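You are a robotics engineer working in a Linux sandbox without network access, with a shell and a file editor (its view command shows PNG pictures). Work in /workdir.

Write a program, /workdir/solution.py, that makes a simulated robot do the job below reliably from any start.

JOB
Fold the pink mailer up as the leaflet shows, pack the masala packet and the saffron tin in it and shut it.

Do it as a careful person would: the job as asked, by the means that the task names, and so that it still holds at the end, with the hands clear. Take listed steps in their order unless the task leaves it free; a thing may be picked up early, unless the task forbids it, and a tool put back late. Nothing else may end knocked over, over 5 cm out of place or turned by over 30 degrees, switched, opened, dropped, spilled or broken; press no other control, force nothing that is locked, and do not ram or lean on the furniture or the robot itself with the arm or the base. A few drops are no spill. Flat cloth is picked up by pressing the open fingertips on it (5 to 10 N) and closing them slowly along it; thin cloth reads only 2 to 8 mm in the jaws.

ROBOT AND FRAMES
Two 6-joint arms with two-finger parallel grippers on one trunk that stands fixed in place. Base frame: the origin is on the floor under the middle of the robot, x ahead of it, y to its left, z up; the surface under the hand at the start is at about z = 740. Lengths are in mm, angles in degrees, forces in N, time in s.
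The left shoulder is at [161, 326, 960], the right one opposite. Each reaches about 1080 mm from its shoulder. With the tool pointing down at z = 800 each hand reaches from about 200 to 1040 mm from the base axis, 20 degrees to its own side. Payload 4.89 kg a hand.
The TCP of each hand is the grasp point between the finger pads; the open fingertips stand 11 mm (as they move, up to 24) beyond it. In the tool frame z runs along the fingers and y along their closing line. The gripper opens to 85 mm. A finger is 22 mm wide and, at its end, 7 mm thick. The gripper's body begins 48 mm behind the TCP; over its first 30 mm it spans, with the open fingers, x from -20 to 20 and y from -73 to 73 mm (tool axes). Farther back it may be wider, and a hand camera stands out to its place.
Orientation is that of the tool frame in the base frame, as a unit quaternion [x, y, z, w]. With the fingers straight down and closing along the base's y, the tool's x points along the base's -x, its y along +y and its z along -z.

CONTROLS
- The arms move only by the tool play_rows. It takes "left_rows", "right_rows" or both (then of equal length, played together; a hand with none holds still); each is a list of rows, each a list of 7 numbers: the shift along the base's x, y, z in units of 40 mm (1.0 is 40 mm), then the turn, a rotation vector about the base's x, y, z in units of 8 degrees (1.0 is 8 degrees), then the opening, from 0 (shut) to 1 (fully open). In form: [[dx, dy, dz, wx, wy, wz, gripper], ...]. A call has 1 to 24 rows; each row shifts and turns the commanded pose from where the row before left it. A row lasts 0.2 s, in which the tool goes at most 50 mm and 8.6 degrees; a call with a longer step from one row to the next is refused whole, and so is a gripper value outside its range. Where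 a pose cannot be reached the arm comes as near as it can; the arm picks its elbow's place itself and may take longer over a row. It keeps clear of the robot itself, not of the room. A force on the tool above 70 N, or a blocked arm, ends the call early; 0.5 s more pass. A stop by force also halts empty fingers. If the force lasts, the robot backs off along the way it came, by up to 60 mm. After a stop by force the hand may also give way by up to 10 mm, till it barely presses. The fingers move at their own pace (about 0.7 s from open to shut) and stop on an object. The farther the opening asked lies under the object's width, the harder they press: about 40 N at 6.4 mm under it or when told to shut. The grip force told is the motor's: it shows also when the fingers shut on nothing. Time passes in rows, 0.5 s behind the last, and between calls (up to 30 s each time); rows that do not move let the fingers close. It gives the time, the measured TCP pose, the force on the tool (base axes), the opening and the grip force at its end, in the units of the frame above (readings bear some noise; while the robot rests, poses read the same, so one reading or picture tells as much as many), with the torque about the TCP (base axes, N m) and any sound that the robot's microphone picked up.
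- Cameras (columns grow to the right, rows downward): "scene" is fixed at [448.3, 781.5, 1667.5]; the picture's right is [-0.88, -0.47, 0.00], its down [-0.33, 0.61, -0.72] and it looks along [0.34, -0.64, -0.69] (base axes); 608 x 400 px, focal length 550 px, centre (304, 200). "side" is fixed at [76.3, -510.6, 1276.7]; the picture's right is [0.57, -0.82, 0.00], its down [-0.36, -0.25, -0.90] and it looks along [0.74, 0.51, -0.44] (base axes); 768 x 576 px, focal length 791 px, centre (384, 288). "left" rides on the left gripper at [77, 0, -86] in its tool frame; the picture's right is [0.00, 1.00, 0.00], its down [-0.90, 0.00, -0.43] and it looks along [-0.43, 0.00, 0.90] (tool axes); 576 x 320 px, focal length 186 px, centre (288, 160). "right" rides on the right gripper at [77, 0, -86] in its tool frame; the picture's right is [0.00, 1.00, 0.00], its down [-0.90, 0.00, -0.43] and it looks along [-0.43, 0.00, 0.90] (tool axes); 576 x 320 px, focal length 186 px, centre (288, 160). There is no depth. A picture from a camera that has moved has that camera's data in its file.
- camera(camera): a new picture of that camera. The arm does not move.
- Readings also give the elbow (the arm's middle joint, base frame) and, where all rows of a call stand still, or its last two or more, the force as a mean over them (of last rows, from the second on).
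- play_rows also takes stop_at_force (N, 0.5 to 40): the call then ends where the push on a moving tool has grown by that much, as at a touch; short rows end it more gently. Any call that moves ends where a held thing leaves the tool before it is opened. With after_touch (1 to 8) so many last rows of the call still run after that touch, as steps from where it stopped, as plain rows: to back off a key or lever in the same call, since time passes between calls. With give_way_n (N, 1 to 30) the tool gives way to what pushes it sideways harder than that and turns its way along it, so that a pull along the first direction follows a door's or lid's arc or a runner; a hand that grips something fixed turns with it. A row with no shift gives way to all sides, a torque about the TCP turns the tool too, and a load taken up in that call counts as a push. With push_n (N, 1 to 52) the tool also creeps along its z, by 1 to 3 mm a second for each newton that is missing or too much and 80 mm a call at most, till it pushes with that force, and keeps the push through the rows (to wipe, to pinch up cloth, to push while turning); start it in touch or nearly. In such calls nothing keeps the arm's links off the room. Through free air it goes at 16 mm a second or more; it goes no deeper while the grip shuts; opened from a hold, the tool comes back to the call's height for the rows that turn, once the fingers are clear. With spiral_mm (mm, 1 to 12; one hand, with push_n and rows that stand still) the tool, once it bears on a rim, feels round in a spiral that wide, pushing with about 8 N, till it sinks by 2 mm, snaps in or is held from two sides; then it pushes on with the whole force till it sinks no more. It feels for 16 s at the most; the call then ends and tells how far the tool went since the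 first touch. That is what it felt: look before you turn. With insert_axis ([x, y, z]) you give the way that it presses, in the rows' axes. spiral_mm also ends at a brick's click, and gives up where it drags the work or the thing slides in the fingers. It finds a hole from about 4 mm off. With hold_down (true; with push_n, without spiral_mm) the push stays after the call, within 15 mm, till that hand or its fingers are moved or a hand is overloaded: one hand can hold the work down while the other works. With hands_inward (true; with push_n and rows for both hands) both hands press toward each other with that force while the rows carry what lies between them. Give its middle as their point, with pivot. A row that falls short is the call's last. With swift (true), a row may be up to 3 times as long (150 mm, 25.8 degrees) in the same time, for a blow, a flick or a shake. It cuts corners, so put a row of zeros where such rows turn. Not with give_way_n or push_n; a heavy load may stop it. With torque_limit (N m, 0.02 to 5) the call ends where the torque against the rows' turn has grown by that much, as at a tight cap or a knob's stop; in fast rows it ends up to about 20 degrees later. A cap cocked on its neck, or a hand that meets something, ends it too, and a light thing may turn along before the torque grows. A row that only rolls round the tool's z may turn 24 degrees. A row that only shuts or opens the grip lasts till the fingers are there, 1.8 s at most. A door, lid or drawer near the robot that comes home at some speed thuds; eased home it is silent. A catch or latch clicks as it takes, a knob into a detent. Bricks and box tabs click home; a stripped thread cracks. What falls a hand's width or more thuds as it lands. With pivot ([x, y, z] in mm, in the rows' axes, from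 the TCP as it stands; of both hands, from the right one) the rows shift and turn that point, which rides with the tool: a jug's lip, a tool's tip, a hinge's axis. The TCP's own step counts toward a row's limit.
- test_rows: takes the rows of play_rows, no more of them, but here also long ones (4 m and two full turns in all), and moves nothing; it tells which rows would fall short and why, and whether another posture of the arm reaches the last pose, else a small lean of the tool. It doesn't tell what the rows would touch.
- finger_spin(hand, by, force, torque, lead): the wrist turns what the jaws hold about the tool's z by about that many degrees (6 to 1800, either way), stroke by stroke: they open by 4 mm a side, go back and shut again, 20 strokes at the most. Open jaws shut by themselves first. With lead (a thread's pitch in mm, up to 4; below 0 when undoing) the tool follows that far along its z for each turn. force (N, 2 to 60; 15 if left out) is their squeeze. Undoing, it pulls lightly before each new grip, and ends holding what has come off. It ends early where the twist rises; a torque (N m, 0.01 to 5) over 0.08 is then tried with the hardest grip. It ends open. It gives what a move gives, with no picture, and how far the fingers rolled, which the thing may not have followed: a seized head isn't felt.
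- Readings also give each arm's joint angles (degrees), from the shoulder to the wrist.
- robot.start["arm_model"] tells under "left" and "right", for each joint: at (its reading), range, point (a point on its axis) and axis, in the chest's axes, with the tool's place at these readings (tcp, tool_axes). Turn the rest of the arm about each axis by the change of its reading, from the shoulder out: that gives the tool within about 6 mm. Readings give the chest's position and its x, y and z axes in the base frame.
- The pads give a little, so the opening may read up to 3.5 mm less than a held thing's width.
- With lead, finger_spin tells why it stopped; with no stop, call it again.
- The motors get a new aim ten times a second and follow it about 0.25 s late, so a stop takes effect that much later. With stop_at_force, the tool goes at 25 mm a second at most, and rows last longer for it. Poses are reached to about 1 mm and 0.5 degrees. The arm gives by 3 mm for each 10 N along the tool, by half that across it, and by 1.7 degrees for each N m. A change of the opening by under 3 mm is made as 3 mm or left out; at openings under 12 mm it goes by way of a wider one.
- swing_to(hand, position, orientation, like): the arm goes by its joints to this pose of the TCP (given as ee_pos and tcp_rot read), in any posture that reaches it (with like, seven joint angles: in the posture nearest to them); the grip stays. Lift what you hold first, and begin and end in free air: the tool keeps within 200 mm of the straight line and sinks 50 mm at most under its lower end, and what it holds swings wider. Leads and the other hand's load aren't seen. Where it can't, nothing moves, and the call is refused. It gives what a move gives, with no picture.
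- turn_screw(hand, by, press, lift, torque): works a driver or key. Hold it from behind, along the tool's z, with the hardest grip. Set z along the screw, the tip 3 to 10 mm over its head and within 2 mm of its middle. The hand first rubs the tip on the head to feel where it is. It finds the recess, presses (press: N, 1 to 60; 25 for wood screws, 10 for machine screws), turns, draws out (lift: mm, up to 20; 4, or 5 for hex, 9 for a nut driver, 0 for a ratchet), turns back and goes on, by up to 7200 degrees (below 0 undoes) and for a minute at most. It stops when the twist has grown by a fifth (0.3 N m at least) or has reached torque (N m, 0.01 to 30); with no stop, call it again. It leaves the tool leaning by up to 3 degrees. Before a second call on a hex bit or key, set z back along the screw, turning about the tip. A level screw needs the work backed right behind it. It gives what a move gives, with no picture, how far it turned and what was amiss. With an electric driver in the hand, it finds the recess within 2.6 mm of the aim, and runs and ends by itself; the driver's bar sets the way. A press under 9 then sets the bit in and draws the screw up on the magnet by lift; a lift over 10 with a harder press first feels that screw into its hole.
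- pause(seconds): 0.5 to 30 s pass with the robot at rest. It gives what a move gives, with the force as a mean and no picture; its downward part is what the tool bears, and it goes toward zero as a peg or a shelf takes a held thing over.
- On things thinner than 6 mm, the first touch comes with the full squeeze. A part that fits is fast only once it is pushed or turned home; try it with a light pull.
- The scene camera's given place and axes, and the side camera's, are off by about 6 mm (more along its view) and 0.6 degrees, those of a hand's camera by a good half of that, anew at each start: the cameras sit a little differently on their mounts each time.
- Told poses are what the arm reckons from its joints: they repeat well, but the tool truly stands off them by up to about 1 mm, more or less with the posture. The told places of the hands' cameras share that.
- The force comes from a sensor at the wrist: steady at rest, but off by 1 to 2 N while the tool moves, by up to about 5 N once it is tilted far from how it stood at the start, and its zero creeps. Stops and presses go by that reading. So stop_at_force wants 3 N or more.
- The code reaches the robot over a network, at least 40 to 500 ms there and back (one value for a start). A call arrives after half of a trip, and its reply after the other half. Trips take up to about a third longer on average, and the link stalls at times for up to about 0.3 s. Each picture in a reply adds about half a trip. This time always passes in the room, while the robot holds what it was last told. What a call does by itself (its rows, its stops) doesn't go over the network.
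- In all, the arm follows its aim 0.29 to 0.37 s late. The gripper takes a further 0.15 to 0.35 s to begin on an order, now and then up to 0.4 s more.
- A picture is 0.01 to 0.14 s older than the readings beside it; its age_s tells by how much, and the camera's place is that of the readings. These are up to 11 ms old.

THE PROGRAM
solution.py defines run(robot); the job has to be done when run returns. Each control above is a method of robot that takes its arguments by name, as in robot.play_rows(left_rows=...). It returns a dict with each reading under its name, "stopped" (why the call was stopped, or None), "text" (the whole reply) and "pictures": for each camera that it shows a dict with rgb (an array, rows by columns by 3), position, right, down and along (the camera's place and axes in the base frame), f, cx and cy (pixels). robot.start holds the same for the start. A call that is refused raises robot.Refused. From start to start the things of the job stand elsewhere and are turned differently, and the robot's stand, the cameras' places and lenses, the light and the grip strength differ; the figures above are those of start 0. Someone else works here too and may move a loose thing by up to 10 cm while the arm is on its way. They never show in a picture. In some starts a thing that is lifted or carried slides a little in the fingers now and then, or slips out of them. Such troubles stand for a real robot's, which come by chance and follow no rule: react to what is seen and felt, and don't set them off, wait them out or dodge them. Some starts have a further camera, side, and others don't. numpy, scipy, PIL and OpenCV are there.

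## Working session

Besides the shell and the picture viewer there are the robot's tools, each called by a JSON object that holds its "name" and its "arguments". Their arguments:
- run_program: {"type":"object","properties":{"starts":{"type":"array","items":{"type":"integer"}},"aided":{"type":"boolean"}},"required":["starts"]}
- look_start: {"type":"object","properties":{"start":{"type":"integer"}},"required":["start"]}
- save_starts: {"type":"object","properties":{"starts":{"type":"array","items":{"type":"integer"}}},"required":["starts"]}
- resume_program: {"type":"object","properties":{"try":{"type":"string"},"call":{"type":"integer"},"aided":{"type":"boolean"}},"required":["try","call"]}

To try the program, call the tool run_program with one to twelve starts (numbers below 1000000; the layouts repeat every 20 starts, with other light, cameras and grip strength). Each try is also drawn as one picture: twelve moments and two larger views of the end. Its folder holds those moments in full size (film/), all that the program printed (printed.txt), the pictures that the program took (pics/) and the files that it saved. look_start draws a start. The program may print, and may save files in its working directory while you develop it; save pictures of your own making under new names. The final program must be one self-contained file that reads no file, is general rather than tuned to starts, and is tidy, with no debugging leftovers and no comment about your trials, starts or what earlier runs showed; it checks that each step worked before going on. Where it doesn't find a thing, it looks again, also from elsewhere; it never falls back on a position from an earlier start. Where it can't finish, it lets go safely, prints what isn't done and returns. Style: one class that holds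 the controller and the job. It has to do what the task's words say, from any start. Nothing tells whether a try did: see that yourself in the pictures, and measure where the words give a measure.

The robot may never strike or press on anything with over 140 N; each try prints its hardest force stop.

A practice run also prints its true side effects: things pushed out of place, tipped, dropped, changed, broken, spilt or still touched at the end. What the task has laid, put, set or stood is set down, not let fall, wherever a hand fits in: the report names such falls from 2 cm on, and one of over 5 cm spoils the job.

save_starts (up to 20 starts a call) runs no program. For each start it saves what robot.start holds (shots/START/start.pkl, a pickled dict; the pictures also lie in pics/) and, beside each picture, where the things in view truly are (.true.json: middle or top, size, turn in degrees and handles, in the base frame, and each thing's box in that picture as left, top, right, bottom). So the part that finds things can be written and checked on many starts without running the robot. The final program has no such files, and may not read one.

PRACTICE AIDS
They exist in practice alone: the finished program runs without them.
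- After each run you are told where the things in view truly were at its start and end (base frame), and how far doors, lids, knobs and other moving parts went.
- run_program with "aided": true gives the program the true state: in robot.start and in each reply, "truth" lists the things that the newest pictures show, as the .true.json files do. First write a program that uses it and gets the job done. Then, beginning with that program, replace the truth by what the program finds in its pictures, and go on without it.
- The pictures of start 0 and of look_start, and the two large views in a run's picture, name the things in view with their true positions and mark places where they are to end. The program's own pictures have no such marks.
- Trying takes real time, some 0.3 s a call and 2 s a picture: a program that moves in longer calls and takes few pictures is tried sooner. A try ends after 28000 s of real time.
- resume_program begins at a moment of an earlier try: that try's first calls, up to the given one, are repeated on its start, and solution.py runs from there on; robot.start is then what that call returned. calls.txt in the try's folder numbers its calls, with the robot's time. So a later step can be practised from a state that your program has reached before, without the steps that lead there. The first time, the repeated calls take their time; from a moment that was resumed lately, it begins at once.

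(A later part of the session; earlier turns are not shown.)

```bash
cd /workdir && ls -la *.py && wc -l job_w.py && sed -n 1,420p job_w.py
```

```text
-rw-r--r-- 1 agent agent  1027 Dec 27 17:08 c1.py
-rw-r--r-- 1 agent agent   822 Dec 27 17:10 c2.py
-rw-r--r-- 1 agent agent  1497 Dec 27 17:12 c3.py
-rw-r--r-- 1 agent agent   597 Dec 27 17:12 c4.py
-rw-r--r-- 1 agent agent  2573 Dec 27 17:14 c5.py
-rw-r--r-- 1 agent agent  1072 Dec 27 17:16 c6.py
-rw-r--r-- 1 agent agent   988 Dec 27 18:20 cal.py
-rw-r--r-- 1 agent agent  3414 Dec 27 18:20 cal2.py
-rw-r--r-- 1 agent agent  1219 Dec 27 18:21 cal3.py
-rw-r--r-- 1 agent agent  1216 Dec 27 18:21 cal4.py
-rw-r--r-- 1 agent agent   950 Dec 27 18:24 cal5.py
-rw-r--r-- 1 agent agent  7587 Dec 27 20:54 dbg.py
-rw-r--r-- 1 agent agent  3472 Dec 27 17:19 dbg_old.py
-rw-r--r-- 1 agent agent  3899 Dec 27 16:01 dev.py
-rw-r--r-- 1 agent agent  1992 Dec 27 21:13 exp_slide.py
-rw-r--r-- 1 agent agent   471 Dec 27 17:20 flt.py
-rw-r--r-- 1 agent agent  1921 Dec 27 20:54 flt2.py
-rw-r--r-- 1 agent agent  1869 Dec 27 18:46 ghost.py
-rw-r--r-- 1 agent agent   704 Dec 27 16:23 ik1.py
-rw-r--r-- 1 agent agent 61609 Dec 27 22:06 job.py
-rw-r--r-- 1 agent agent 21041 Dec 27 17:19 job_old.py
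-rw-r--r-- 1 agent agent 55778 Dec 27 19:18 job_v034.py
-rw-r--r-- 1 agent agent 58931 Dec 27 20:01 job_v041.py
-rw-r--r-- 1 agent agent 59804 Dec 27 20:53 job_v044.py
-rw-r--r-- 1 agent agent 61306 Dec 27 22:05 job_v047.py
-rw-r--r-- 1 agent agent 62737 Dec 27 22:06 job_w.py
-rw-r--r-- 1 agent agent  1327 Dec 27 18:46 kchk.py
-rw-r--r-- 1 agent agent  1676 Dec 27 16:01 kin.py
-rw-r--r-- 1 agent agent   692 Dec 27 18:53 lg.py
-rw-r--r-- 1 agent agent 15505 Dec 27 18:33 lsim.py
-rw-r--r-- 1 agent agent   630 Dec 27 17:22 mock.py
-rw-r--r-- 1 agent agent   762 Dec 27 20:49 off.py
-rw-r--r-- 1 agent agent  1893 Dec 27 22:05 pm.py
-rw-r--r-- 1 agent agent   760 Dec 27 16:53 seq.py
-rw-r--r-- 1 agent agent  1334 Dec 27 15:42 sheet.py
-rw-r--r-- 1 agent agent  1606 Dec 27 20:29 sl.py
-rw-r--r-- 1 agent agent  1299 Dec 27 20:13 sm.py
-rw-r--r-- 1 agent agent   357 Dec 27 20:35 sol_flt.py
-rw-r--r-- 1 agent agent   296 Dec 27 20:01 sol_resume.py
-rw-r--r-- 1 agent agent   357 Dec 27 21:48 solution.py
-rw-r--r-- 1 agent agent   602 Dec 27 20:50 st.py
-rw-r--r-- 1 agent agent   781 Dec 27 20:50 st2.py
-rw-r--r-- 1 agent agent  1555 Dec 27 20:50 st3.py
-rw-r--r-- 1 agent agent   639 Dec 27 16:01 t1.py
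-rw-r--r-- 1 agent agent   601 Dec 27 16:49 t2.py
-rw-r--r-- 1 agent agent   344 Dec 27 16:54 t3.py
-rw-r--r-- 1 agent agent  1142 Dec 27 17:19 t4.py
-rw-r--r-- 1 agent agent   489 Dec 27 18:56 t5.py
-rw-r--r-- 1 agent agent  1110 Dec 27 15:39 util.py
-rw-r--r-- 1 agent agent  1580 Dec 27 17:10 vdev.py
-rw-r--r-- 1 agent agent 13372 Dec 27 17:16 vis.py
-rw-r--r-- 1 agent agent  2607 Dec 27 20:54 vv.py
-rw-r--r-- 1 agent agent  1227 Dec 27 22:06 wrap.py
1236 job_w.py
"""Fold the pink mailer, pack the masala packet and the saffron tin in it, and shut it.

Mailer points are (u, v, z): u along the box to the robot's right, v toward the lid, z above the table.
The blank is laid with its front wall and the front of its side flaps over the table's edge, where a finger gets
under them. A pose is (TCP, rotation, opening). Every step ends with a look at the mailer, and is repeated if need be.
"""
import re
from contextlib import suppress

import cv2
import numpy as np
from numpy.linalg import norm
from scipy.spatial.transform import Rotation as Rot

HAND = {-1: "left", 1: "right"}
HANDS = tuple(HAND.values())
PACKET, TIN = "masala packet", "saffron tin"
TABLE = 740.0
CARD = 3.0
ITEM_HEIGHT = 19.0
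GRIP_HEIGHT = 4.5
SQUEEZE = 43.0
DOWN, FRONT, ON_CORNER = (0, 0, -1), (0, -1, 0), (0.14, 0.087, -1)
MIDDLE = np.array([0.0, 70.0, 0.0])
TRUNK_ROOM = 642.0
INSET = 70.0
OVERSHOOT = 1.3
SLIP = 0.45
WRIST_REACH = 885.0
ASTRIDE = 46.0
SET_DOWN = {TIN: (15, 20), PACKET: (-19, 4.5)}
PACKED = {TIN: (42, 20), PACKET: (-19, 3)}
MOUNT_ERROR = {"left": (3, 3, 4, 0.3, 0.3, 0.3), "right": (3, 3, 4, 0.3, 0.3, 0.3),
               "scene": (5, 5, 8, 0.5, 0.5, 0.5), "side": (5, 5, 8, 0.5, 0.5, 0.5)}
TUCKED = {"lid": 68, "tuck": 104, "left wing": 89, "right wing": 89}
DRAG_SPOTS = {"base": [(24, 0)], "front": [(50, -86)], "wall": [(191, -30), (191, 30)],
              "back": [(15, -25), (15, 25), (120, -30), (120, 30), (50, 86), (45, 145), (45, 195), (40, 252),
                       (102, 178)]}


class Stuck(Exception):
    """A move ended early, or the fingers did not feel what they should."""


class Unfinished(Exception):
    """A step did not work in any of its tries."""


def sin(a):
    return np.sin(np.radians(a))


def cos(a):
    return np.cos(np.radians(a))


def unit(v):
    return np.asarray(v, float) / norm(v)


def about_z(a):
    return Rot.from_euler("z", a, degrees=True)


def turn_matrix(axis, angle):
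    return cv2.Rodrigues(np.multiply(axis, np.radians(angle), dtype=float))[0]


def wrap(a, period=360):
    return (a + period / 2) % period - period / 2


def ramp(x, low, high):
    return np.clip((x - low) / (high - low), 0, 1)


def reach(opening):
    """How far the fingertips stand beyond the TCP."""
    return np.sqrt(57.5 ** 2 - (opening / 2 - 5.7) ** 2) - 33.0


def tool_pose(point, along=DOWN, camera=(-1, 0, 0), opening=0.0, toward=None, finger=None):
    """The pose with the fingertips at a point: their middle, one finger's, or their corner toward a direction."""
    z = unit(along)
    x = unit(camera - z * np.dot(camera, z))
    axes = np.column_stack([x, np.cross(z, x), z])
    tip, half = np.array([0.0, 0.0, reach(opening)]), 7.5
    if finger is not None:
        tip[1], half = np.sign(axes[:, 1] @ finger) * (opening / 2 + 3.75), 3.75
    if toward is not None:
        tip[:2] += np.clip(8 * unit(toward) @ axes[:, :2], -1, 1) * (11, half)
    return point - axes @ tip, Rot.from_matrix(axes), opening


def over(pose, height):
    return pose[0] + (0, 0, height), pose[1], pose[2]


def row_between(start, end):
    turn = (end[1] * start[1].inv()).as_rotvec(degrees=True)
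    return [*((end[0] - start[0]) / 40).tolist(), *(turn / 8).tolist(), float(end[2] / 85)]


def give(rotation, force):
    """How far the arm yields to a force on the tool."""
    z = rotation.apply((0, 0, 1))
    return 0.42 * np.asarray(force) + 0.15 * z * (z @ force)


def pressing(pose, force):
    """The pose to aim at, so that the arm presses down at this one."""
    return pose[0] - give(pose[1], (0, 0, force)), pose[1], pose[2]


# ---- shapes

def die_cut():
    """The blank's panels: name -> (parent, a point of the crease, its axis, outline)."""
    def mirrored(half):
        return half + [(-u, v) for u, v in half[::-1]]

    def strip(near, far, near_half, far_half):
        return [(near, -near_half), (far, -far_half), (far, far_half), (near, near_half)]

    panels = {"base": (None, (0, 0), (1, 0), mirrored([(88, -54), (88, 54)])),
              "front": ("base", (0, -54), (-1, 0), mirrored([(85, -118), (85, -54)])),
              "back": ("base", (0, 54), (1, 0), mirrored([(85, 54), (85, 119)])),
              "lid": ("back", (0, 119), (1, 0), mirrored([(77, 119), (77, 223.6)])),
              "tuck": ("lid", (0, 223.6), (1, 0), mirrored([(72.5, 223.6), (72.5, 262.5), (66.3, 275.3), (53, 281.5)]))}
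    ear = [(85, 56.5), (134.3, 56.5), (134.3, 100.5), (108, 115.5), (85, 116.5)]
    wing = [(77, 121), (90, 123.4), (104, 131.5), (119.5, 147.3), (132.5, 167), (132.5, 196.5), (77, 217.3)]
    for side, hand in HAND.items():
        for name, parent, outline in (("front ear", "front", [(u, -v) for u, v in ear]), ("back ear", "back", ear),
                                      ("wall", "base", strip(88, 153.2, 55.5, 55.5)),
                                      ("rim", hand + " wall", strip(153.2, 160.1, 51, 51)),
                                      ("lining", hand + " rim", strip(160.1, 223.6, 51, 48.5)), ("wing", "lid", wing)):
            panels[f"{hand} {name}"] = parent, (side * outline[0][0], 0), (0,
                                                                           -side), [(side * u, v) for u, v in outline]
    return panels


PANELS = die_cut()
FLAT = dict.fromkeys(list(PANELS)[1:], 0.0)


def mailer_shape(state):
    """Each panel's outline in mid-card, with its normal. A tipped blank rests on its back wall and lid."""
    level = turn_matrix((0, 0, 1), state["yaw"])
    tipped = level @ turn_matrix((-1, 0, 0), state["back"] * state["tipped"])
    frames, parts = {None: (tipped, (state["x"], state["y"], TABLE + CARD / 2) + (level - tipped)[:, 1] * 54)}, []
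    for name, (parent, point, axis, outline) in PANELS.items():
        R, t = frames[parent]
        fold = R @ turn_matrix((*axis, 0), state.get(name, 0.0))
        frames[name] = fold, t + (R - fold)[:, :2] @ point
        parts.append((outline @ fold[:, :2].T + frames[name][1], fold[:, 2]))
    return parts


def on_blank(point):
    return any(cv2.pointPolygonTest(np.float32(outline), point[:2], True) > -2 for *_, outline in PANELS.values())


def item_shape(outline):
    """An upright prism. Its halo makes up for colours that spread or shrink in a picture."""
    prism = np.array([(u, v, z) for u, v in outline for z in (-ITEM_HEIGHT / 2, ITEM_HEIGHT / 2)])
    outward = prism / np.abs(prism).max(0) * (1, 1, 0.5)
    prism += (0, 0, ITEM_HEIGHT / 2)

    def shape(state):
        points = (prism + state["halo"] * outward) @ turn_matrix((0, 0, 1), state["yaw"]).T
        return [(points + (state["x"], state["y"], state["z"]), np.zeros(3))]

    return shape


SHAPES = {"mailer": mailer_shape, PACKET: item_shape([(u, v) for u in (-44, 44) for v in (-25, 25)]),
          TIN: item_shape([(25 * cos(a), 25 * sin(a)) for a in range(0, 360, 15)])}


def well_placed(name, u, v, turn):
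    """Whether an item in the box leaves room for the wings and the tuck, and the tin for the packet too."""
    if name == TIN:
        return 37 < u < 48 and v > -15
    across, along = abs(sin(turn)), abs(cos(turn))
    return abs(u) + 44 * across + 25 * along < 72 and v - 44 * along - 25 * across > -47 - 9 * across


# ---- vision

def filled(mask):
    """The convex hulls of a mask's patches."""
    hulls = np.zeros(mask.shape, np.uint8)
    closed = cv2.morphologyEx(mask.astype(np.uint8), cv2.MORPH_CLOSE, np.ones((3, 3)))
    for contour in cv2.findContours(closed, cv2.RETR_EXTERNAL, cv2.CHAIN_APPROX_SIMPLE)[0]:
        cv2.fillConvexPoly(hulls, cv2.convexHull(contour), 1)
    return hulls.astype(np.float32)


def segment(rgb):
    """For each thing: where it shows, and where the picture can tell. Colours are judged against the table's wood."""
    log = np.log(cv2.GaussianBlur(rgb.astype(np.float32), (0, 0), 0.6) + 6)
    tone = np.dstack([log[..., 0] - log[..., 1], log[..., 2] - log[..., 1], log[..., 0]])
    wooden = ((tone > (0.03, -0.7, 4.2)) & (tone < (0.45, -0.27, 9))).all(2)
    wood = np.median(tone[wooden], axis=0) if wooden.mean() > 0.02 else (0.17, -0.38, 5.1)
    red, blue, light = np.moveaxis(tone - wood, 2, 0).astype(np.float32)
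    rosy, grey = (0.867 * red + 0.5 * blue) / 0.3, (0.867 * blue - 0.5 * red) / 0.38
    lit = ramp(light, -1.2, -0.9)
    tin = cv2.dilate(filled((rosy > 0.7) & (grey > 1.25)), np.ones((3, 3)))
    packet = filled(((rosy > 0.9) & (grey < -0.6)) | (blue < -0.3))
    rest = 1 - cv2.dilate(np.maximum(tin, packet), np.ones((3, 3)))
    pink = ramp(rosy, 0.2, 0.9) * ramp(grey, -0.4, -0.1) * ramp(light, -1.4, -1.1) * rest
    backdrop = ramp(rosy, 0.9, 0.2) * ramp(grey, 0.85, 0.7) * lit * rest
    plain = ramp(rosy, 0.5, 0.3) * lit * rest
    known = np.maximum(1 - rest, np.maximum(pink, backdrop))
    return {"mailer": (pink, pink + backdrop), PACKET: (packet, known), TIN: (tin, known),
            "table": (ramp(grey, 0.45, 0.1) * plain, plain)}


def make_view(camera, picture, position, pads):
    """A picture ready for fitting. The finger pads take on the colours round them, so they count as unknown."""
    view = {"camera": camera, "position": np.array(position, float), "f": picture["f"],
            "centre": np.array([picture["cx"], picture["cy"]]),
            "axes": np.array([picture[k] for k in ("right", "down", "along")], float).T}
    clear = np.ones(picture["rgb"].shape[:2], np.float32)
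    for pad in pads:
        if ((pad - view["position"]) @ view["axes"][:, 2]).min() > 15:
            cv2.fillConvexPoly(clear, cv2.convexHull(project(view, np.zeros(6), pad).astype(np.int32)), 0)
    view["seen"] = {thing: (shown * clear, known * clear) for thing, (shown, known) in segment(picture["rgb"]).items()}
    return view


def project(view, mount, points):
    """Pixels of base points, for a camera that is shifted and turned on its mount by so much."""
    p = ((points - view["position"]) @ view["axes"] - mount[:3]) @ cv2.Rodrigues(np.radians(mount[3:]))[0]
    return view["centre"] + view["f"] * p[..., :2] / np.maximum(p[..., 2:], 15)


def plan_view(thing, views, mounts, height, xs, ys):
    """On a level plane: how many views show a thing there, and how many can tell."""
    plane = np.dstack([*np.meshgrid(xs, ys, indexing="ij"), np.full((len(xs), len(ys)), height)])
    total = np.zeros((2, len(xs), len(ys)), np.float32)
    for view in views:
        pixels = (project(view, mounts[view["camera"]], plane) - 0.5).astype(np.float32)
        total += [cv2.remap(m, pixels, None, cv2.INTER_LINEAR) for m in view["seen"][thing]]
    return total


def windows(thing, views, mounts, state, grain, margin):
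    """The parts of the views round a thing, with pixels of about that grain."""
    points, found = np.vstack([p for p, _ in SHAPES[thing](state)]), []
    for view in views:
        per_mm = view["f"] / norm(points.mean(0) - view["position"])
        pixels, size = project(view, mounts[view["camera"]], points), view["seen"][thing][0].shape[::-1]
        low = np.clip(pixels.min(0) - margin * per_mm, 0, size).astype(int)
        high = np.clip(pixels.max(0) + margin * per_mm, 0, size).astype(int)
        cells = ((high - low) / max(1.0, grain * per_mm)).astype(int)
        if cells.min() > 3:
            shown, known = (cv2.resize(m[low[1]:high[1], low[0]:high[0]], tuple(cells), interpolation=cv2.INTER_AREA)
                            for m in view["seen"][thing])
            found.append({**view, "low": low, "zoom": cells / (high - low), "shown": shown, "known": known})
    return found


def corners(window, mount, parts):
    """Where the corners of the parts' near faces lie in a window."""
    faces = np.vstack([p + n * CARD / 2 * np.sign((window["position"] - p[0]) @ n) for p, n in parts])
    return (project(window, mount, faces) - window["low"]) * window["zoom"] - 0.5


def silhouette(window, pixels, parts):
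    """The parts drawn into a window, and the pairs of corners that bound each of them."""
    rows, columns = window["shown"].shape
    canvas, sides, first = np.zeros((4 * rows, 4 * columns), np.uint8), [], 0
    for points, _ in parts:
        hull = first + cv2.convexHull(pixels[first:first + len(points)].astype(np.float32), returnPoints=False).ravel()
        cv2.fillConvexPoly(canvas, (pixels[hull] * 64 + 24).round().astype(np.int32), 255, shift=4)
        sides += zip(hull, np.roll(hull, -1))
        first += len(points)
    return cv2.resize(canvas, (columns, rows), interpolation=cv2.INTER_AREA) / np.float32(255), np.array(sides)


def agreement(thing, cut, mounts, state):
    """Overlap of a thing's silhouettes with what the windows show, from 0 to 1."""
    parts, both, either = SHAPES[thing](state), 0.0, 10.0
    for window in cut:
        drawn = silhouette(window, corners(window, mounts[window["camera"]], parts), parts)[0] * window["known"]
        both, either = both + np.minimum(drawn,
                                         window["shown"]).sum(), either + np.maximum(drawn, window["shown"]).sum()
    return both / either


def match(views, mounts, mailer):
    return agreement("mailer", windows("mailer", views, mounts, mailer, 3, 15), mounts, mailer)


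def outline_errors(window, pixels, moves, parts):
    """Along a silhouette: how far it sticks out of what is shown, how each move changes that, and how sure it is."""
    drawn, sides = silhouette(window, pixels, parts)
    span = pixels[sides[:, 1]] - pixels[sides[:, 0]]
    length = norm(span, axis=1) + 1e-9
    count = np.ceil(np.minimum(length, 600) / 2).astype(int)
    side = np.repeat(np.arange(len(sides)), count)
    share = np.concatenate([(np.arange(n) + 0.5) / n for n in count])[:, None]
    points, moves = (p[..., sides[side, 0], :] * (1 - share) + p[..., sides[side, 1], :] * share
                     for p in (pixels, moves))
    outward = (span[:, ::-1] * (1, -1) / length[:, None])[side]
    across = (points[:, None] + np.arange(-2.5, 3)[:, None] * outward[:, None]).astype(np.float32)
    drawn, shown, known = (cv2.remap(m, across, None, cv2.INTER_LINEAR)
                           for m in (drawn, window["shown"], window["known"]))
    sure = (drawn[:, 4] < 0.2) * ramp(known[:, 1:5].mean(1), 0.4, 1.0) * (length / count)[side]
    return (drawn * known - shown).sum(1), (moves * outward).sum(2), sure


def fit(thing, views, mounts, guess, spread, grains=(8, 4, 2, 1), loose=()):
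    """Fit a thing's silhouettes, and the loose cameras' mounts, to the views. spread: how far a value may be off."""
    sigma = np.concatenate([list(spread.values()), *(MOUNT_ERROR[c] for c in loose)])
    prior = np.concatenate([[guess[name] for name in spread], np.zeros(6 * len(loose))])
    x = np.concatenate([prior[:len(spread)], *(mounts[c] for c in loose)])

    def unpack(values):
        return {**guess, **dict(zip(spread, values))}, {**mounts,
                                                        **dict(zip(loose, values[len(spread):].reshape(-1, 6)))}

    for grain in grains:
        cut = windows(thing, views, unpack(x)[1], unpack(x)[0], grain, 15 + 5 * grain)
        for _ in range(8):
            trials = [(SHAPES[thing](state), cameras)
                      for state, cameras in map(unpack, [x, *(x + 0.01 * np.eye(len(x)))])]
            H, g = np.diag(sigma ** -2.0), (x - prior) / sigma ** 2
            for window in cut:
                pixels = np.array([corners(window, cameras[window["camera"]], parts) for parts, cameras in trials])
                error, J, sure = outline_errors(window, pixels[0], (pixels[1:] - pixels[0]) / 0.01, trials[0][0])
                weighted = J * (0.2 * sure / (1 + error ** 2))
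                H, g = H + weighted @ J.T, g + weighted @ error
            change = -np.linalg.solve(H, g)
            x = x + change
            if np.abs(change).max() < 0.1 * grain:
                break
    return unpack(x)


def search_blank(views, mounts):
    """The flat blank anywhere on the table, with the share of it that was seen."""
    xs, ys = np.arange(200, 1400, 6.0), np.arange(-800, 800, 6.0)
    shown, known = plan_view("mailer", views, mounts, TABLE + CARD, xs, ys)
    votes, found = (2 * shown - known) / np.maximum(known, 1), []
    for yaw in np.arange(-180.0, 180, 5):
        stencil = np.zeros((101, 101), np.float32)
        for outline, _ in mailer_shape({"x": 0, "y": 0, "yaw": yaw, "tipped": 0, **FLAT}):
            cv2.fillConvexPoly(stencil, (outline[:, 1::-1] / 6 + 50).round().astype(np.int32), 1)
        score = cv2.matchTemplate(votes, stencil, cv2.TM_CCORR) / stencil.sum()
        i, j = np.unravel_index(score.argmax(), score.shape)
        found.append(({"x": xs[i + 50], "y": ys[j + 50], "yaw": yaw, "tipped": 0, **FLAT}, score[i, j]))
    return max(found, key=lambda f: f[1])


def search_mailer(views, mounts, expected, doubts):
    """The partly folded mailer near where it is expected, trying all angles for the creases in doubt."""
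    cut = windows("mailer", views, mounts, expected, 6, 110)

    def best(state, options, margin):
        score, other = max(((agreement("mailer", cut, mounts, {**state, **o}), i) for i, o in enumerate(options)))
        return {**state, **options[other]} if score > agreement("mailer", cut, mounts, state) + margin else state

    def refined(state):
        free = doubts + [crease for crease in ("front", "back") if state[crease] > 10]
        spread = {"x": 10, "y": 10, "yaw": 6, **{crease: 10 if crease in free else 3 for crease in FLAT}}
        return fit("mailer", views, mounts, state, spread)[0]

    def reconsidered(state):
        for crease in doubts:
            poises = (0, 1) if crease == "back" and state["front"] < 30 else (state["tipped"],)
            state = best(state, [{crease: angle, "tipped": poise} for angle in range(0, 91, 10) for poise in poises],
                         0.006)
        return state

    shifts = [{"x": expected["x"] + dx, "y": expected["y"] + dy} for dx in range(-100, 101, 20)
              for dy in range(-100, 101, 20)]
    found = [refined(reconsidered(s)) for s in (expected, refined(best(expected, shifts, 0.03)))]
    return max(found, key=lambda s: agreement("mailer", cut, mounts, s))


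def search_item(name, views, mounts, floor=TABLE):
    """An item lying on that floor, or None."""
    xs, ys = np.arange(400, 1300, 4.0), np.arange(-800, 800, 4.0)
    shown, known = plan_view(name, views, mounts, floor + 12, xs, ys)
    score = cv2.blur(shown / (known + 0.3), (9, 9))
    i, j = np.unravel_index(score.argmax(), score.shape)
    guess = {"x": xs[i], "y": ys[j], "z": floor, "yaw": 0.0, "halo": 0.0}
    cut = windows(name, views, mounts, guess, 2, 40)
    guess = max(({**guess, "yaw": yaw} for yaw in range(0, 180, 15)), key=lambda s: agreement(name, cut, mounts, s))
    state = fit(name, views, mounts, guess, {"x": 10, "y": 10, "yaw": 20, "halo": 1.5}, (4, 2, 1))[0]
    return state if score[i, j] > 0.3 and agreement(name, cut, mounts, state) > 0.4 else None


def table_edge(views, mounts):
    """The x at which the table top begins."""
    xs = np.arange(400, 900, 1.0)
    shown, known = plan_view("table", views, mounts, TABLE, xs, np.arange(-400, 400, 4.0)).sum(2)
    rise = np.convolve(shown / (known + 1), np.repeat((1, -1), 30), "valid")
    return xs[rise.argmax()] + 29.5


class Job:
    def __init__(self, robot):
        self.robot, self.reply = robot, robot.start
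        self.aim, self.tare, self.shoulder, self.lens = {}, {}, {}, {}
        for hand in HANDS:
            self.zero(hand, min(85.0, self.opening(hand)))
            self.shoulder[hand] = np.array(robot.start["arm_model"][hand]["point"][0][:2])
            self.lens[hand] = self.aim[hand][1].inv().apply(robot.start["pictures"][hand]["position"] - self.aim[hand][0])
        self.mounts = {camera: np.zeros(6) for camera in robot.start["pictures"]}
        self.fixed_cameras = [camera for camera in self.mounts if camera not in HANDS]
        self.views, self.mailer, self.edge = [], None, None
        self.expected = {}
        self.clicks = 0

    # ---- motion

    def opening(self, hand):
```

```bash
cd /workdir && sed -n 420,830p job_w.py
```

```text
    def opening(self, hand):
        return self.reply[hand + "_gripper_width"]

    def on_tool(self, hand, points):
        return Rot.from_quat(self.reply[hand + "_tcp_rot"]).apply(points) + self.reply[hand + "_ee_pos"]

    def tips(self, hand):
        return self.on_tool(hand, (0, 0, reach(self.opening(hand))))

    def sync(self, hand, opening):
        """Work out the commanded pose from the readings."""
        R = Rot.from_quat(self.reply[hand + "_tcp_rot"])
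        self.aim[hand] = self.reply[hand + "_ee_pos"] - give(R,
                                                             self.reply[hand + "_force"] - self.tare[hand]), R, opening

    def zero(self, hand, opening):
        """The commanded pose and the force reading both drift; a hand that rests in free air tells them anew."""
        self.tare[hand] = np.array(self.reply[hand + "_force"])
        self.sync(hand, opening)

    def subdivide(self, goals, step):
        """Both hands' poses, row by row, on the way through these goals."""
        path, last = [], self.aim
        for goal in goals:
            goal = {**last, **goal}
            legs = {h: (goal[h][0] - last[h][0], (goal[h][1] * last[h][1].inv()).as_rotvec()) for h in HANDS}
            n = int(np.ceil(max(max(norm(d) / step, np.degrees(norm(w)) / 8, 0.01) for d, w in legs.values())))
            path += [{h: (last[h][0] + d * k / n, Rot.from_rotvec(w * k / n) * last[h][1], goal[h][2])
                      for h, (d, w) in legs.items()}
                     for k in range(1, n + 1)]
            last = goal
        return path

    def move(self, ways, step=45.0, rest=0, carrying=False, **options):
        """Move the hands together through their poses. False if an awaited touch or a lost load ended the move."""
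        ways = {h: w if isinstance(w, list) else [w] for h, w in ways.items()}
        goals = [{h: w[min(i, len(w) - 1)] for h, w in ways.items()} for i in range(max(map(len, ways.values())))]
        path, hands = self.subdivide(goals + goals[-1:] * rest, step), tuple(ways)
        while path:
            part = path[:24]
            rows = {h + "_rows": [row_between(a[h], b[h]) for a, b in zip([self.aim] + part, part)] for h in hands}
            self.reply = self.robot.play_rows(**rows, **options)
            self.clicks += self.reply["text"].count("click")
            why = self.reply["stopped"] or "".join(re.findall(r".*out of reach.*", self.reply["text"]))
            if not why:
                self.aim, path = dict(part[-1]), path[24:]
                continue
            row = re.search(r"row (\d+)", why)
            path = path[min(int(row.group(1)) if row else len(part), len(part)) - 1:]
            for hand in HANDS:
                self.sync(hand, path[0][hand][2])
            if "was asked" in why or carrying and "left the tool" in why:
                return False
            if "left the tool" not in why:
                raise Stuck(why)
            path, hands = self.subdivide(path, 45.0), HANDS
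        return True

    def settle(self, ways):
        self.move(ways, rest=2)
        for hand in ways:
            self.zero(hand, self.aim[hand][2])

    def grip(self, hand, opening, rest=2):
        self.move({hand: (*self.aim[hand][:2], opening)}, rest=rest)

    def expect_between(self, hand, low, high, what):
        if not low < self.opening(hand) < high:
            raise Stuck(f"the {hand} hand does not hold {what}")

    def world(self, point):
        return (self.mailer["x"], self.mailer["y"], TABLE) + about_z(self.mailer["yaw"]).apply(point)

    def local(self, point):
        return about_z(-self.mailer["yaw"]).apply(point - self.world((0, 0, 0)))

    def spot_of(self, item):
        return self.local(np.array([item["x"], item["y"], TABLE]))[:2]

    def pose(self, point, along=DOWN, camera=FRONT, opening=0.0, **contact):
        """tool_pose in the mailer's axes."""
        p, R, _ = tool_pose(np.asarray(point, float), along, camera, opening, **contact)
        return self.world(p), about_z(self.mailer["yaw"]) * R, opening

    def shifted(self, pose, by):
        return pose[0] + about_z(self.mailer["yaw"]).apply(by), pose[1], pose[2]

    def pin(self, u, v, lean=0.0, pitch=0.0):
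        """Shut fingertips on the card at (u, v), the hand leaning outward and toward the robot."""
        return self.pose((u, v, CARD), (-np.sign(u) * sin(lean), cos(lean) * sin(pitch), -cos(lean) * cos(pitch)),
                         toward=DOWN)

    def press(self, spots, force):
        """From just above them, land gently on these spots and press on them."""
        self.move({hand: [over(spot, 3), over(spot, 1), pressing(spot, force)] for hand, spot in spots.items()},
                  step=10, rest=1)

    def hold(self, hand, spot, force=20.0, height=25):
        self.move({hand: over(spot, height)})
        self.press({hand: spot}, force)
        self.confirm()

    def lift(self, hand, height):
        self.move({hand: [over(self.aim[hand], 14), over(self.aim[hand], height)]})

    def vantage(self, hand, away=0.0):
        out = 1 if hand == "left" else -1
        heading = np.array([cos(30 + away / 4), -out * sin(30 + away / 4), 0])
        point = np.array([self.edge - 50 + away, out * (160 + away), TABLE + 210 + away / 2])
        return tool_pose(point, sin(35) * heading + (0, 0, -cos(35)), -heading)

    def back_off(self):
        """Set down what a hand carries, let go of the card, and lift the hands clear of it."""
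        low = [hand for hand in HANDS if self.tips(hand)[2] < TABLE + 190]
        for hand in low:
            with suppress(Stuck):
                if self.has_item(hand):
                    self.move({hand: over(self.aim[hand], TABLE - self.tips(hand)[2])}, step=10, stop_at_force=4)
                if self.opening(hand) > 1.5:
                    self.grip(hand, np.clip(self.opening(hand) + 10, 55, 85))
        for hand in low:
            with suppress(Stuck):
                p, R, opening = self.aim[hand]
                self.move({hand: (p - R.apply((0, 0, 70)), R, opening)}, step=20)
            with suppress(Stuck):
                self.move({hand: over(self.aim[hand], max(0.0, TABLE + 200 - self.tips(hand)[2]))}, step=20)

    # ---- looking

    def pad(self, hand, side):
        opening = self.opening(hand)
        return self.on_tool(hand, [(x, side * (opening / 2 + y), reach(opening) + z) for x in (-14, 14)
                                   for y in (-3, 12) for z in (-50, 3)])

    def snap(self, cameras):
        self.views, pads = [], [self.pad(hand, side) for hand in HANDS for side in (-1, 1)]
        for camera in cameras:
            picture = self.robot.camera(camera=camera)["pictures"][camera]
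            position = self.on_tool(camera, self.lens[camera]) if camera in HANDS else picture["position"]
            self.views.append(make_view(camera, picture, position, pads))
        return self.views

    def view_of(self, camera):
        return [view for view in self.views if view["camera"] == camera]

    def survey(self):
        """Find the blank and the table's edge. Seen with the wrists turned three ways, it calibrates the cameras."""
        self.mounts = {camera: np.zeros(6) for camera in self.mounts}
        first = self.snap(self.mounts)
        blank, share = search_blank(first, self.mounts)
        for x, y in ([(blank["x"], blank["y"])] if share > 0.5 else []) + [(760, 0), (740, 180), (740, -180)]:
            overhead = []
            for outward, height in ((1, 250), (0, 250), (-1, 120)):
                self.move({hand: tool_pose(np.array([np.clip(x, 720, 770), np.clip(y, -120, 120) - 160 * side,
                                                     TABLE + height]),
                                           camera=(abs(outward) - 1, -side * outward, 0))
                           for side, hand in HAND.items()}, rest=2)
                overhead += self.snap(HANDS)
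            blank, share = search_blank(first + overhead, self.mounts)
            self.edge = table_edge(overhead[:2], self.mounts)
            self.settle({hand: self.vantage(hand) for hand in HANDS})
            if share > 0.6:
                views = overhead + self.snap(self.mounts)
                self.mailer, self.mounts = fit("mailer", views, self.mounts, blank, {"x": 20, "y": 20, "yaw": 8},
                                               loose=tuple(self.mounts))
                self.edge, self.views = table_edge(overhead[:2], self.mounts), views
                return min(match(views[i:i + 2], self.mounts, self.mailer) for i in range(0, 8, 2)) > 0.9
        return False

    def look(self, hands=HANDS):
        """Stand back and measure the mailer's place and creases, starting from the angles that are expected."""
        for away in (0, 60, 120):
            self.settle({hand: self.vantage(hand, away) for hand in hands})
            views = self.snap([*hands, *self.fixed_cameras])
            guess = {**self.mailer, **self.expected}
            if max(guess[crease] for crease in FLAT) < 8:
                state = fit("mailer", views, self.mounts, search_blank(views, self.mounts)[0],
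                            {"x": 20, "y": 20, "yaw": 8})[0]
            else:
                state = search_mailer(views, self.mounts, guess, [c for c in self.expected if c in FLAT])
            if match(views, self.mounts, state) > 0.75:
                self.mailer, self.expected = state, {}
                return
        raise Unfinished("the mailer is not to be seen")

    def moved(self):
        """Whether new pictures, from where the hands are, show the mailer away from its known place."""
        views = self.snap(self.mounts)
        state = fit("mailer", views, self.mounts, self.mailer, {"x": 30, "y": 30, "yaw": 10}, (8, 4, 2))[0]
        cut = windows("mailer", views, self.mounts, self.mailer, 4, 30)
        before, after = (agreement("mailer", cut, self.mounts, s) for s in (self.mailer, state))
        dx, dy, turn = (state[key] - self.mailer[key] for key in ("x", "y", "yaw"))
        return before < 0.6 or np.hypot(dx, dy) + 2 * abs(turn) > 9 and after > before + 0.03

    def confirm(self):
        if self.moved():
            raise Stuck("the mailer has been moved")

    def approach(self, ways):
        self.settle(ways)
        self.confirm()

    def find_item(self, name):
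        """Where an item lies on the table, from the last pictures or from new ones."""
        found = search_item(name, self.views, self.mounts)
        for away in (0, 120, 200):
            if found is None:
                self.settle({hand: self.vantage(hand, away) for hand in HANDS})
                found = search_item(name, self.snap(self.mounts), self.mounts)
        if found is None:
            raise Unfinished(f"the {name} is not to be seen")
        return found

    # ---- carrying the items

    def jaws(self, point, yaw, opening, lean=(0, 0, 0)):
        """Jaws round an item whose underside has its middle at this point; they close across the direction yaw."""
        heading = np.array([cos(yaw), sin(yaw), 0])
        along = sin(15) * heading + (0, 0, -cos(15)) + lean
        return tool_pose(np.add(point, (0, 0, GRIP_HEIGHT + 25 * norm(lean))), along, -heading, opening)

    def grasp_pose(self, name, hand, item):
        """The pose and heading in which to take an item; the hand leans out as far as its arm's reach asks."""
        point = np.array([item["x"], item["y"], item["z"]])
        outward = unit([*(point[:2] - self.shoulder[hand]), 0])
        yaw = wrap(item["yaw"], 180) if name == PACKET else np.degrees(np.arctan2(outward[1], outward[0]))
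        for lean in np.arange(0, 0.7, 0.05):
            pose = self.jaws(point, yaw, 80, lean * outward)
            if norm(pose[1].apply((0, 0, -238))[:2] + pose[0][:2] - self.shoulder[hand]) < WRIST_REACH:
                break
        return pose, yaw, lean

    def pick(self, name, hand, item):
        """Take an item, aiming by a last look from just above it. Gives its heading, or None if it was missed."""
        for _ in range(4):
            pose, yaw, _ = self.grasp_pose(name, hand, item)
            self.approach({hand: over(pose, 55)})
            item = search_item(name, self.view_of(hand), self.mounts)
            if item is None:
                return None
            seen, heading, _ = self.grasp_pose(name, hand, item)
            if norm(seen[0] - pose[0]) < 20 and abs(heading - yaw) < 15:
                break
        else:
            return None
        self.move({hand: over(seen, 22)})
        if not self.move({hand: seen}, step=5, stop_at_force=8):
            return None
        self.grip(hand, SQUEEZE, 3)
        return heading if self.has_item(hand) else None

    def has_item(self, hand):
        return self.aim[hand][2] == SQUEEZE and 45 < self.opening(hand) < 56

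    def carry(self, hand, way):
        """Whether the item is still in the jaws at the end of this way."""
        return self.move({hand: way}, step=25, rest=2, carrying=True) and self.has_item(hand)

    def set_down(self, hand, pose, opening):
        """Lower the held item until it touches, and let go of it, unless it stops too high to be on the floor."""
        self.move({hand: over(pose, -4)}, step=10, stop_at_force=4)
        if self.has_item(hand) and self.tips(hand)[2] > TABLE + CARD + ITEM_HEIGHT + 2:
            return False
        self.grip(hand, opening)
        self.move({hand: over(self.aim[hand], 30)})
        return True

    def put_back(self, hand, way):
        """Take the item back along the way that it came."""
        if self.carry(hand, way[:0:-1]):
            self.set_down(hand, way[0], 70)

    def withdraw(self, hand):
        """From an item's place back toward the vantage, round the outside of the mailer."""
        if self.aim[hand][2] == SQUEEZE:
            self.grip(hand, min(85.0, self.opening(hand) + 10))
        self.move({hand: [over(self.aim[hand], TABLE + 150 - self.tips(hand)[2]), self.vantage(hand, 90)]})

    def free_spot(self, out, item, lane):
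        """The bare place nearest to an item that lies beside the mailer's lane and in easy reach."""
        xs, ys = self.edge + np.arange(0, 400, 5.0), out * (lane + np.arange(-50, 300, 5.0))
        shown, _ = plan_view("table", self.views, self.mounts, TABLE, xs, ys)
        grid = np.dstack(np.meshgrid(xs, ys, indexing="ij"))
        bare = (shown > 0.5) | (norm(grid - (item["x"], item["y"]), axis=2) < 70)
        bare = cv2.erode(bare.astype(np.uint8), np.ones((25, 25)), borderValue=0) > 0
        usable = bare & (grid[..., 0] > self.edge + 90) & (norm(grid - self.shoulder[HAND[-out]],
                                                                axis=2) < WRIST_REACH - 60)
        if not usable.any():
            raise Unfinished("there is no room beside the mailer")
        return np.array([*min(grid[usable], key=lambda p: norm(p - (item["x"], item["y"]))), TABLE])

    def make_room(self, name):
        """Set an item aside if it lies where the blank or the hands will pass, or at the end of the arm's reach."""
        item = self.find_item(name)
        middle = self.world(MIDDLE)[1]
        out = 1 if item["y"] > middle else -1
        hand, lane = HAND[-out], 300 + max(0, out * middle)
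        if out * item["y"] > lane and not self.grasp_pose(name, hand, item)[2]:
            return True
        spot = self.free_spot(out, item, lane + 15)
        self.move({hand: over(self.grasp_pose(name, hand, item)[0], 130)})
        heading = self.pick(name, hand, item)
        if heading is not None:
            turn = about_z(np.clip(heading, -30, 30) - heading)
            p, R, opening = self.aim[hand]
            goal = np.array([*(spot[:2] + turn.apply(p - self.tips(hand))[:2]), p[2]]), turn * R, opening
            taken = self.aim[hand]
            if self.carry(hand, [over(taken, 18), over(goal, 18)]) and not self.set_down(hand, goal, 70):
                self.put_back(hand, [taken, over(taken, 18), over(goal, 18)])
        self.withdraw(hand)
        self.look()
        return False

    def peek(self, hand, name):
        """An item's place in the open box and its turn from lying front to back, or None."""
        self.approach({hand: self.pose((0, 28, 200), (0, sin(10), -cos(10)), opening=60)})
        item = search_item(name, self.view_of(hand), self.mounts, TABLE + CARD)
        if item is None:
            return None
        u, v = self.spot_of(item)
        return (u, v, wrap(item["yaw"] - self.mailer["yaw"] - 90, 180)) if abs(u) < 80 and abs(v) < 54 else None

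    def box_jaws(self, u, v):
        lean = about_z(self.mailer["yaw"]).apply((u / 380, 0, 0))
        return self.jaws(self.world((u, v, CARD)), self.mailer["yaw"] + 90, SQUEEZE, lean)

    def off_centre(self, name, hand):
        """How far toward the lid the held item's middle lies from the fingertips, by the last picture."""
        x, y, z = tips = self.tips(hand)
        guess = {"x": x, "y": y, "z": z - GRIP_HEIGHT, "yaw": self.mailer["yaw"] + 90, "halo": 0.0}
        item = fit(name, self.view_of(hand), self.mounts, guess, {"x": 8, "y": 3, "z": 8, "halo": 0.4}, (4, 2, 1))[0]
        return self.spot_of(item)[1] - self.local(tips)[1]

    def bring(self, name):
        """Carry an item from the table into the box: low as far as the box's side, then over the wall."""
        item = self.find_item(name)
        side = -1 if item["y"] > self.mailer["y"] else 1
        hand, (u, v) = HAND[side], SET_DOWN[name]
        across, along = self.spot_of(item)
        if abs(across) < 170 and abs(along) < 120:
            return self.drag(hand, (across, along), (side * 250, np.clip(along, -10, 10)))
        self.move({hand: [self.vantage(hand, 90), over(self.grasp_pose(name, hand, item)[0], 130)]})
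        if self.pick(name, hand, item) is not None:
            beside = self.jaws(self.world((side * 220, -5, 0)), self.mailer["yaw"] + 90, SQUEEZE)
            way = [self.aim[hand], over(self.aim[hand], 18), over(beside, 18), over(beside, 90),
                   over(self.box_jaws(u, -5), 87)]
            if self.carry(hand, way[1:]):
                moved, offset = self.moved(), self.off_centre(name, hand)
                place = self.box_jaws(u, v - offset)
                if moved or abs(offset) > 12 or self.carry(hand,
                                                           [over(place, 82)]) and not self.set_down(hand, place, 57):
                    self.put_back(hand, way)
        self.withdraw(hand)

    def steady(self, side):
        """The hand of this side presses on its wall's rim."""
        rim = self.pose((side * 93.5, -5, 66.6), (-side * sin(20), 0, -cos(20)), camera=(side, 0, 0))
        outside = self.pose((side * 150, -80, 130), (-side, 1, -2), camera=(side, -1, 0))
        self.move({HAND[side]: [outside, self.shifted(rim, (side * 25, 0, 30))]})
        self.move({HAND[side]: over(rim, 12)}, step=15)
        self.press({HAND[side]: rim}, 14)

    def drag(self, hand, start, goal):
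        """Slide an item in the box or beside it by pressing on its top, the hand leaning away from the wall."""
        floor, lean = (CARD, 1 / 380) if abs(goal[0]) < 85 else (0, -1 / 600)
        first, last = (self.pose((u, v, floor + ITEM_HEIGHT), (u * lean, sin(15), -cos(15)), toward=DOWN)
                       for u, v in (start, goal))
        self.move({hand: [over(first, 110), over(first, 50)]})
        if self.move({hand: over(first, 5)}, step=10, stop_at_force=6):
            self.press({hand: first}, 8)
        self.move({hand: pressing(last, 8)}, step=6, rest=1)
        self.move({hand: [over(last, 10), over(last, 130)]})

    def pack(self, name, side):
        """Look into the box and do what is due. Open jaws fit only its middle, so the tin is slid aside from there."""
        self.fetch_box()
        lying = self.peek(HAND[side], name)
        packed = lying is not None and well_placed(name, *lying)
        if lying is None:
            self.look()
            self.bring(name)
        elif name == TIN and not packed:
            self.drag(HAND[side], lying[:2], PACKED[name])
        elif not packed:
            self.steady(-side)
            self.drag(HAND[side], lying[:2], PACKED[name])
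            self.lift(HAND[-side], 100)
        self.look()
        return packed

    # ---- laying the blank at the table's edge

    def stroke(self, shift, turn):
        """Both hands' ways for a slide that shifts the blank's middle and turns it by so much, or None."""
        spots = np.array([(side * u, v, 0.0) for side, hand in HAND.items() for panel, points in DRAG_SPOTS.items()
                          for u, v in points
                          if self.mailer.get(f"{hand} {panel}", self.mailer.get(panel, 0)) < 8])
        shift, turn = shift * (OVERSHOOT + 3 / (1 + norm(shift))), OVERSHOOT * turn
        shares = np.linspace(0, 1, int(abs(turn) / 5) + 2)
        turns = [about_z(self.mailer["yaw"] + k * turn) for k in shares]
        tracks = np.array([self.world(MIDDLE) + k * shift + R.apply(spots - MIDDLE) for k, R in zip(shares, turns)])
        slips = SLIP * sum(R.inv().apply(leg) for R, leg in zip(turns, np.diff(tracks, axis=0)))
        borne = [all(map(on_blank, np.linspace(spot, spot + slip, 8))) for spot, slip in zip(spots, slips)]
        borne &= (tracks[..., 0].min(0) > self.edge + 22) & (tracks[..., 0].max(0) < self.edge + 330)
        left, right = (borne & (norm(tracks[..., :2] - self.shoulder[hand], axis=2).max(0) < WRIST_REACH)
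                       for hand in HANDS)
        gap = (tracks[:, :, None, 1] - tracks[:, None, :, 1]).min(0) * (left[:, None] & right[None])
        if gap.max() < 170:
            return None
        axes = [about_z((k - 0.5) * turn).apply([ON_CORNER, (-1, 0, 0)]) for k in shares]
        return {hand: [tool_pose(point + (0, 0, CARD), *axis, toward=DOWN)
```

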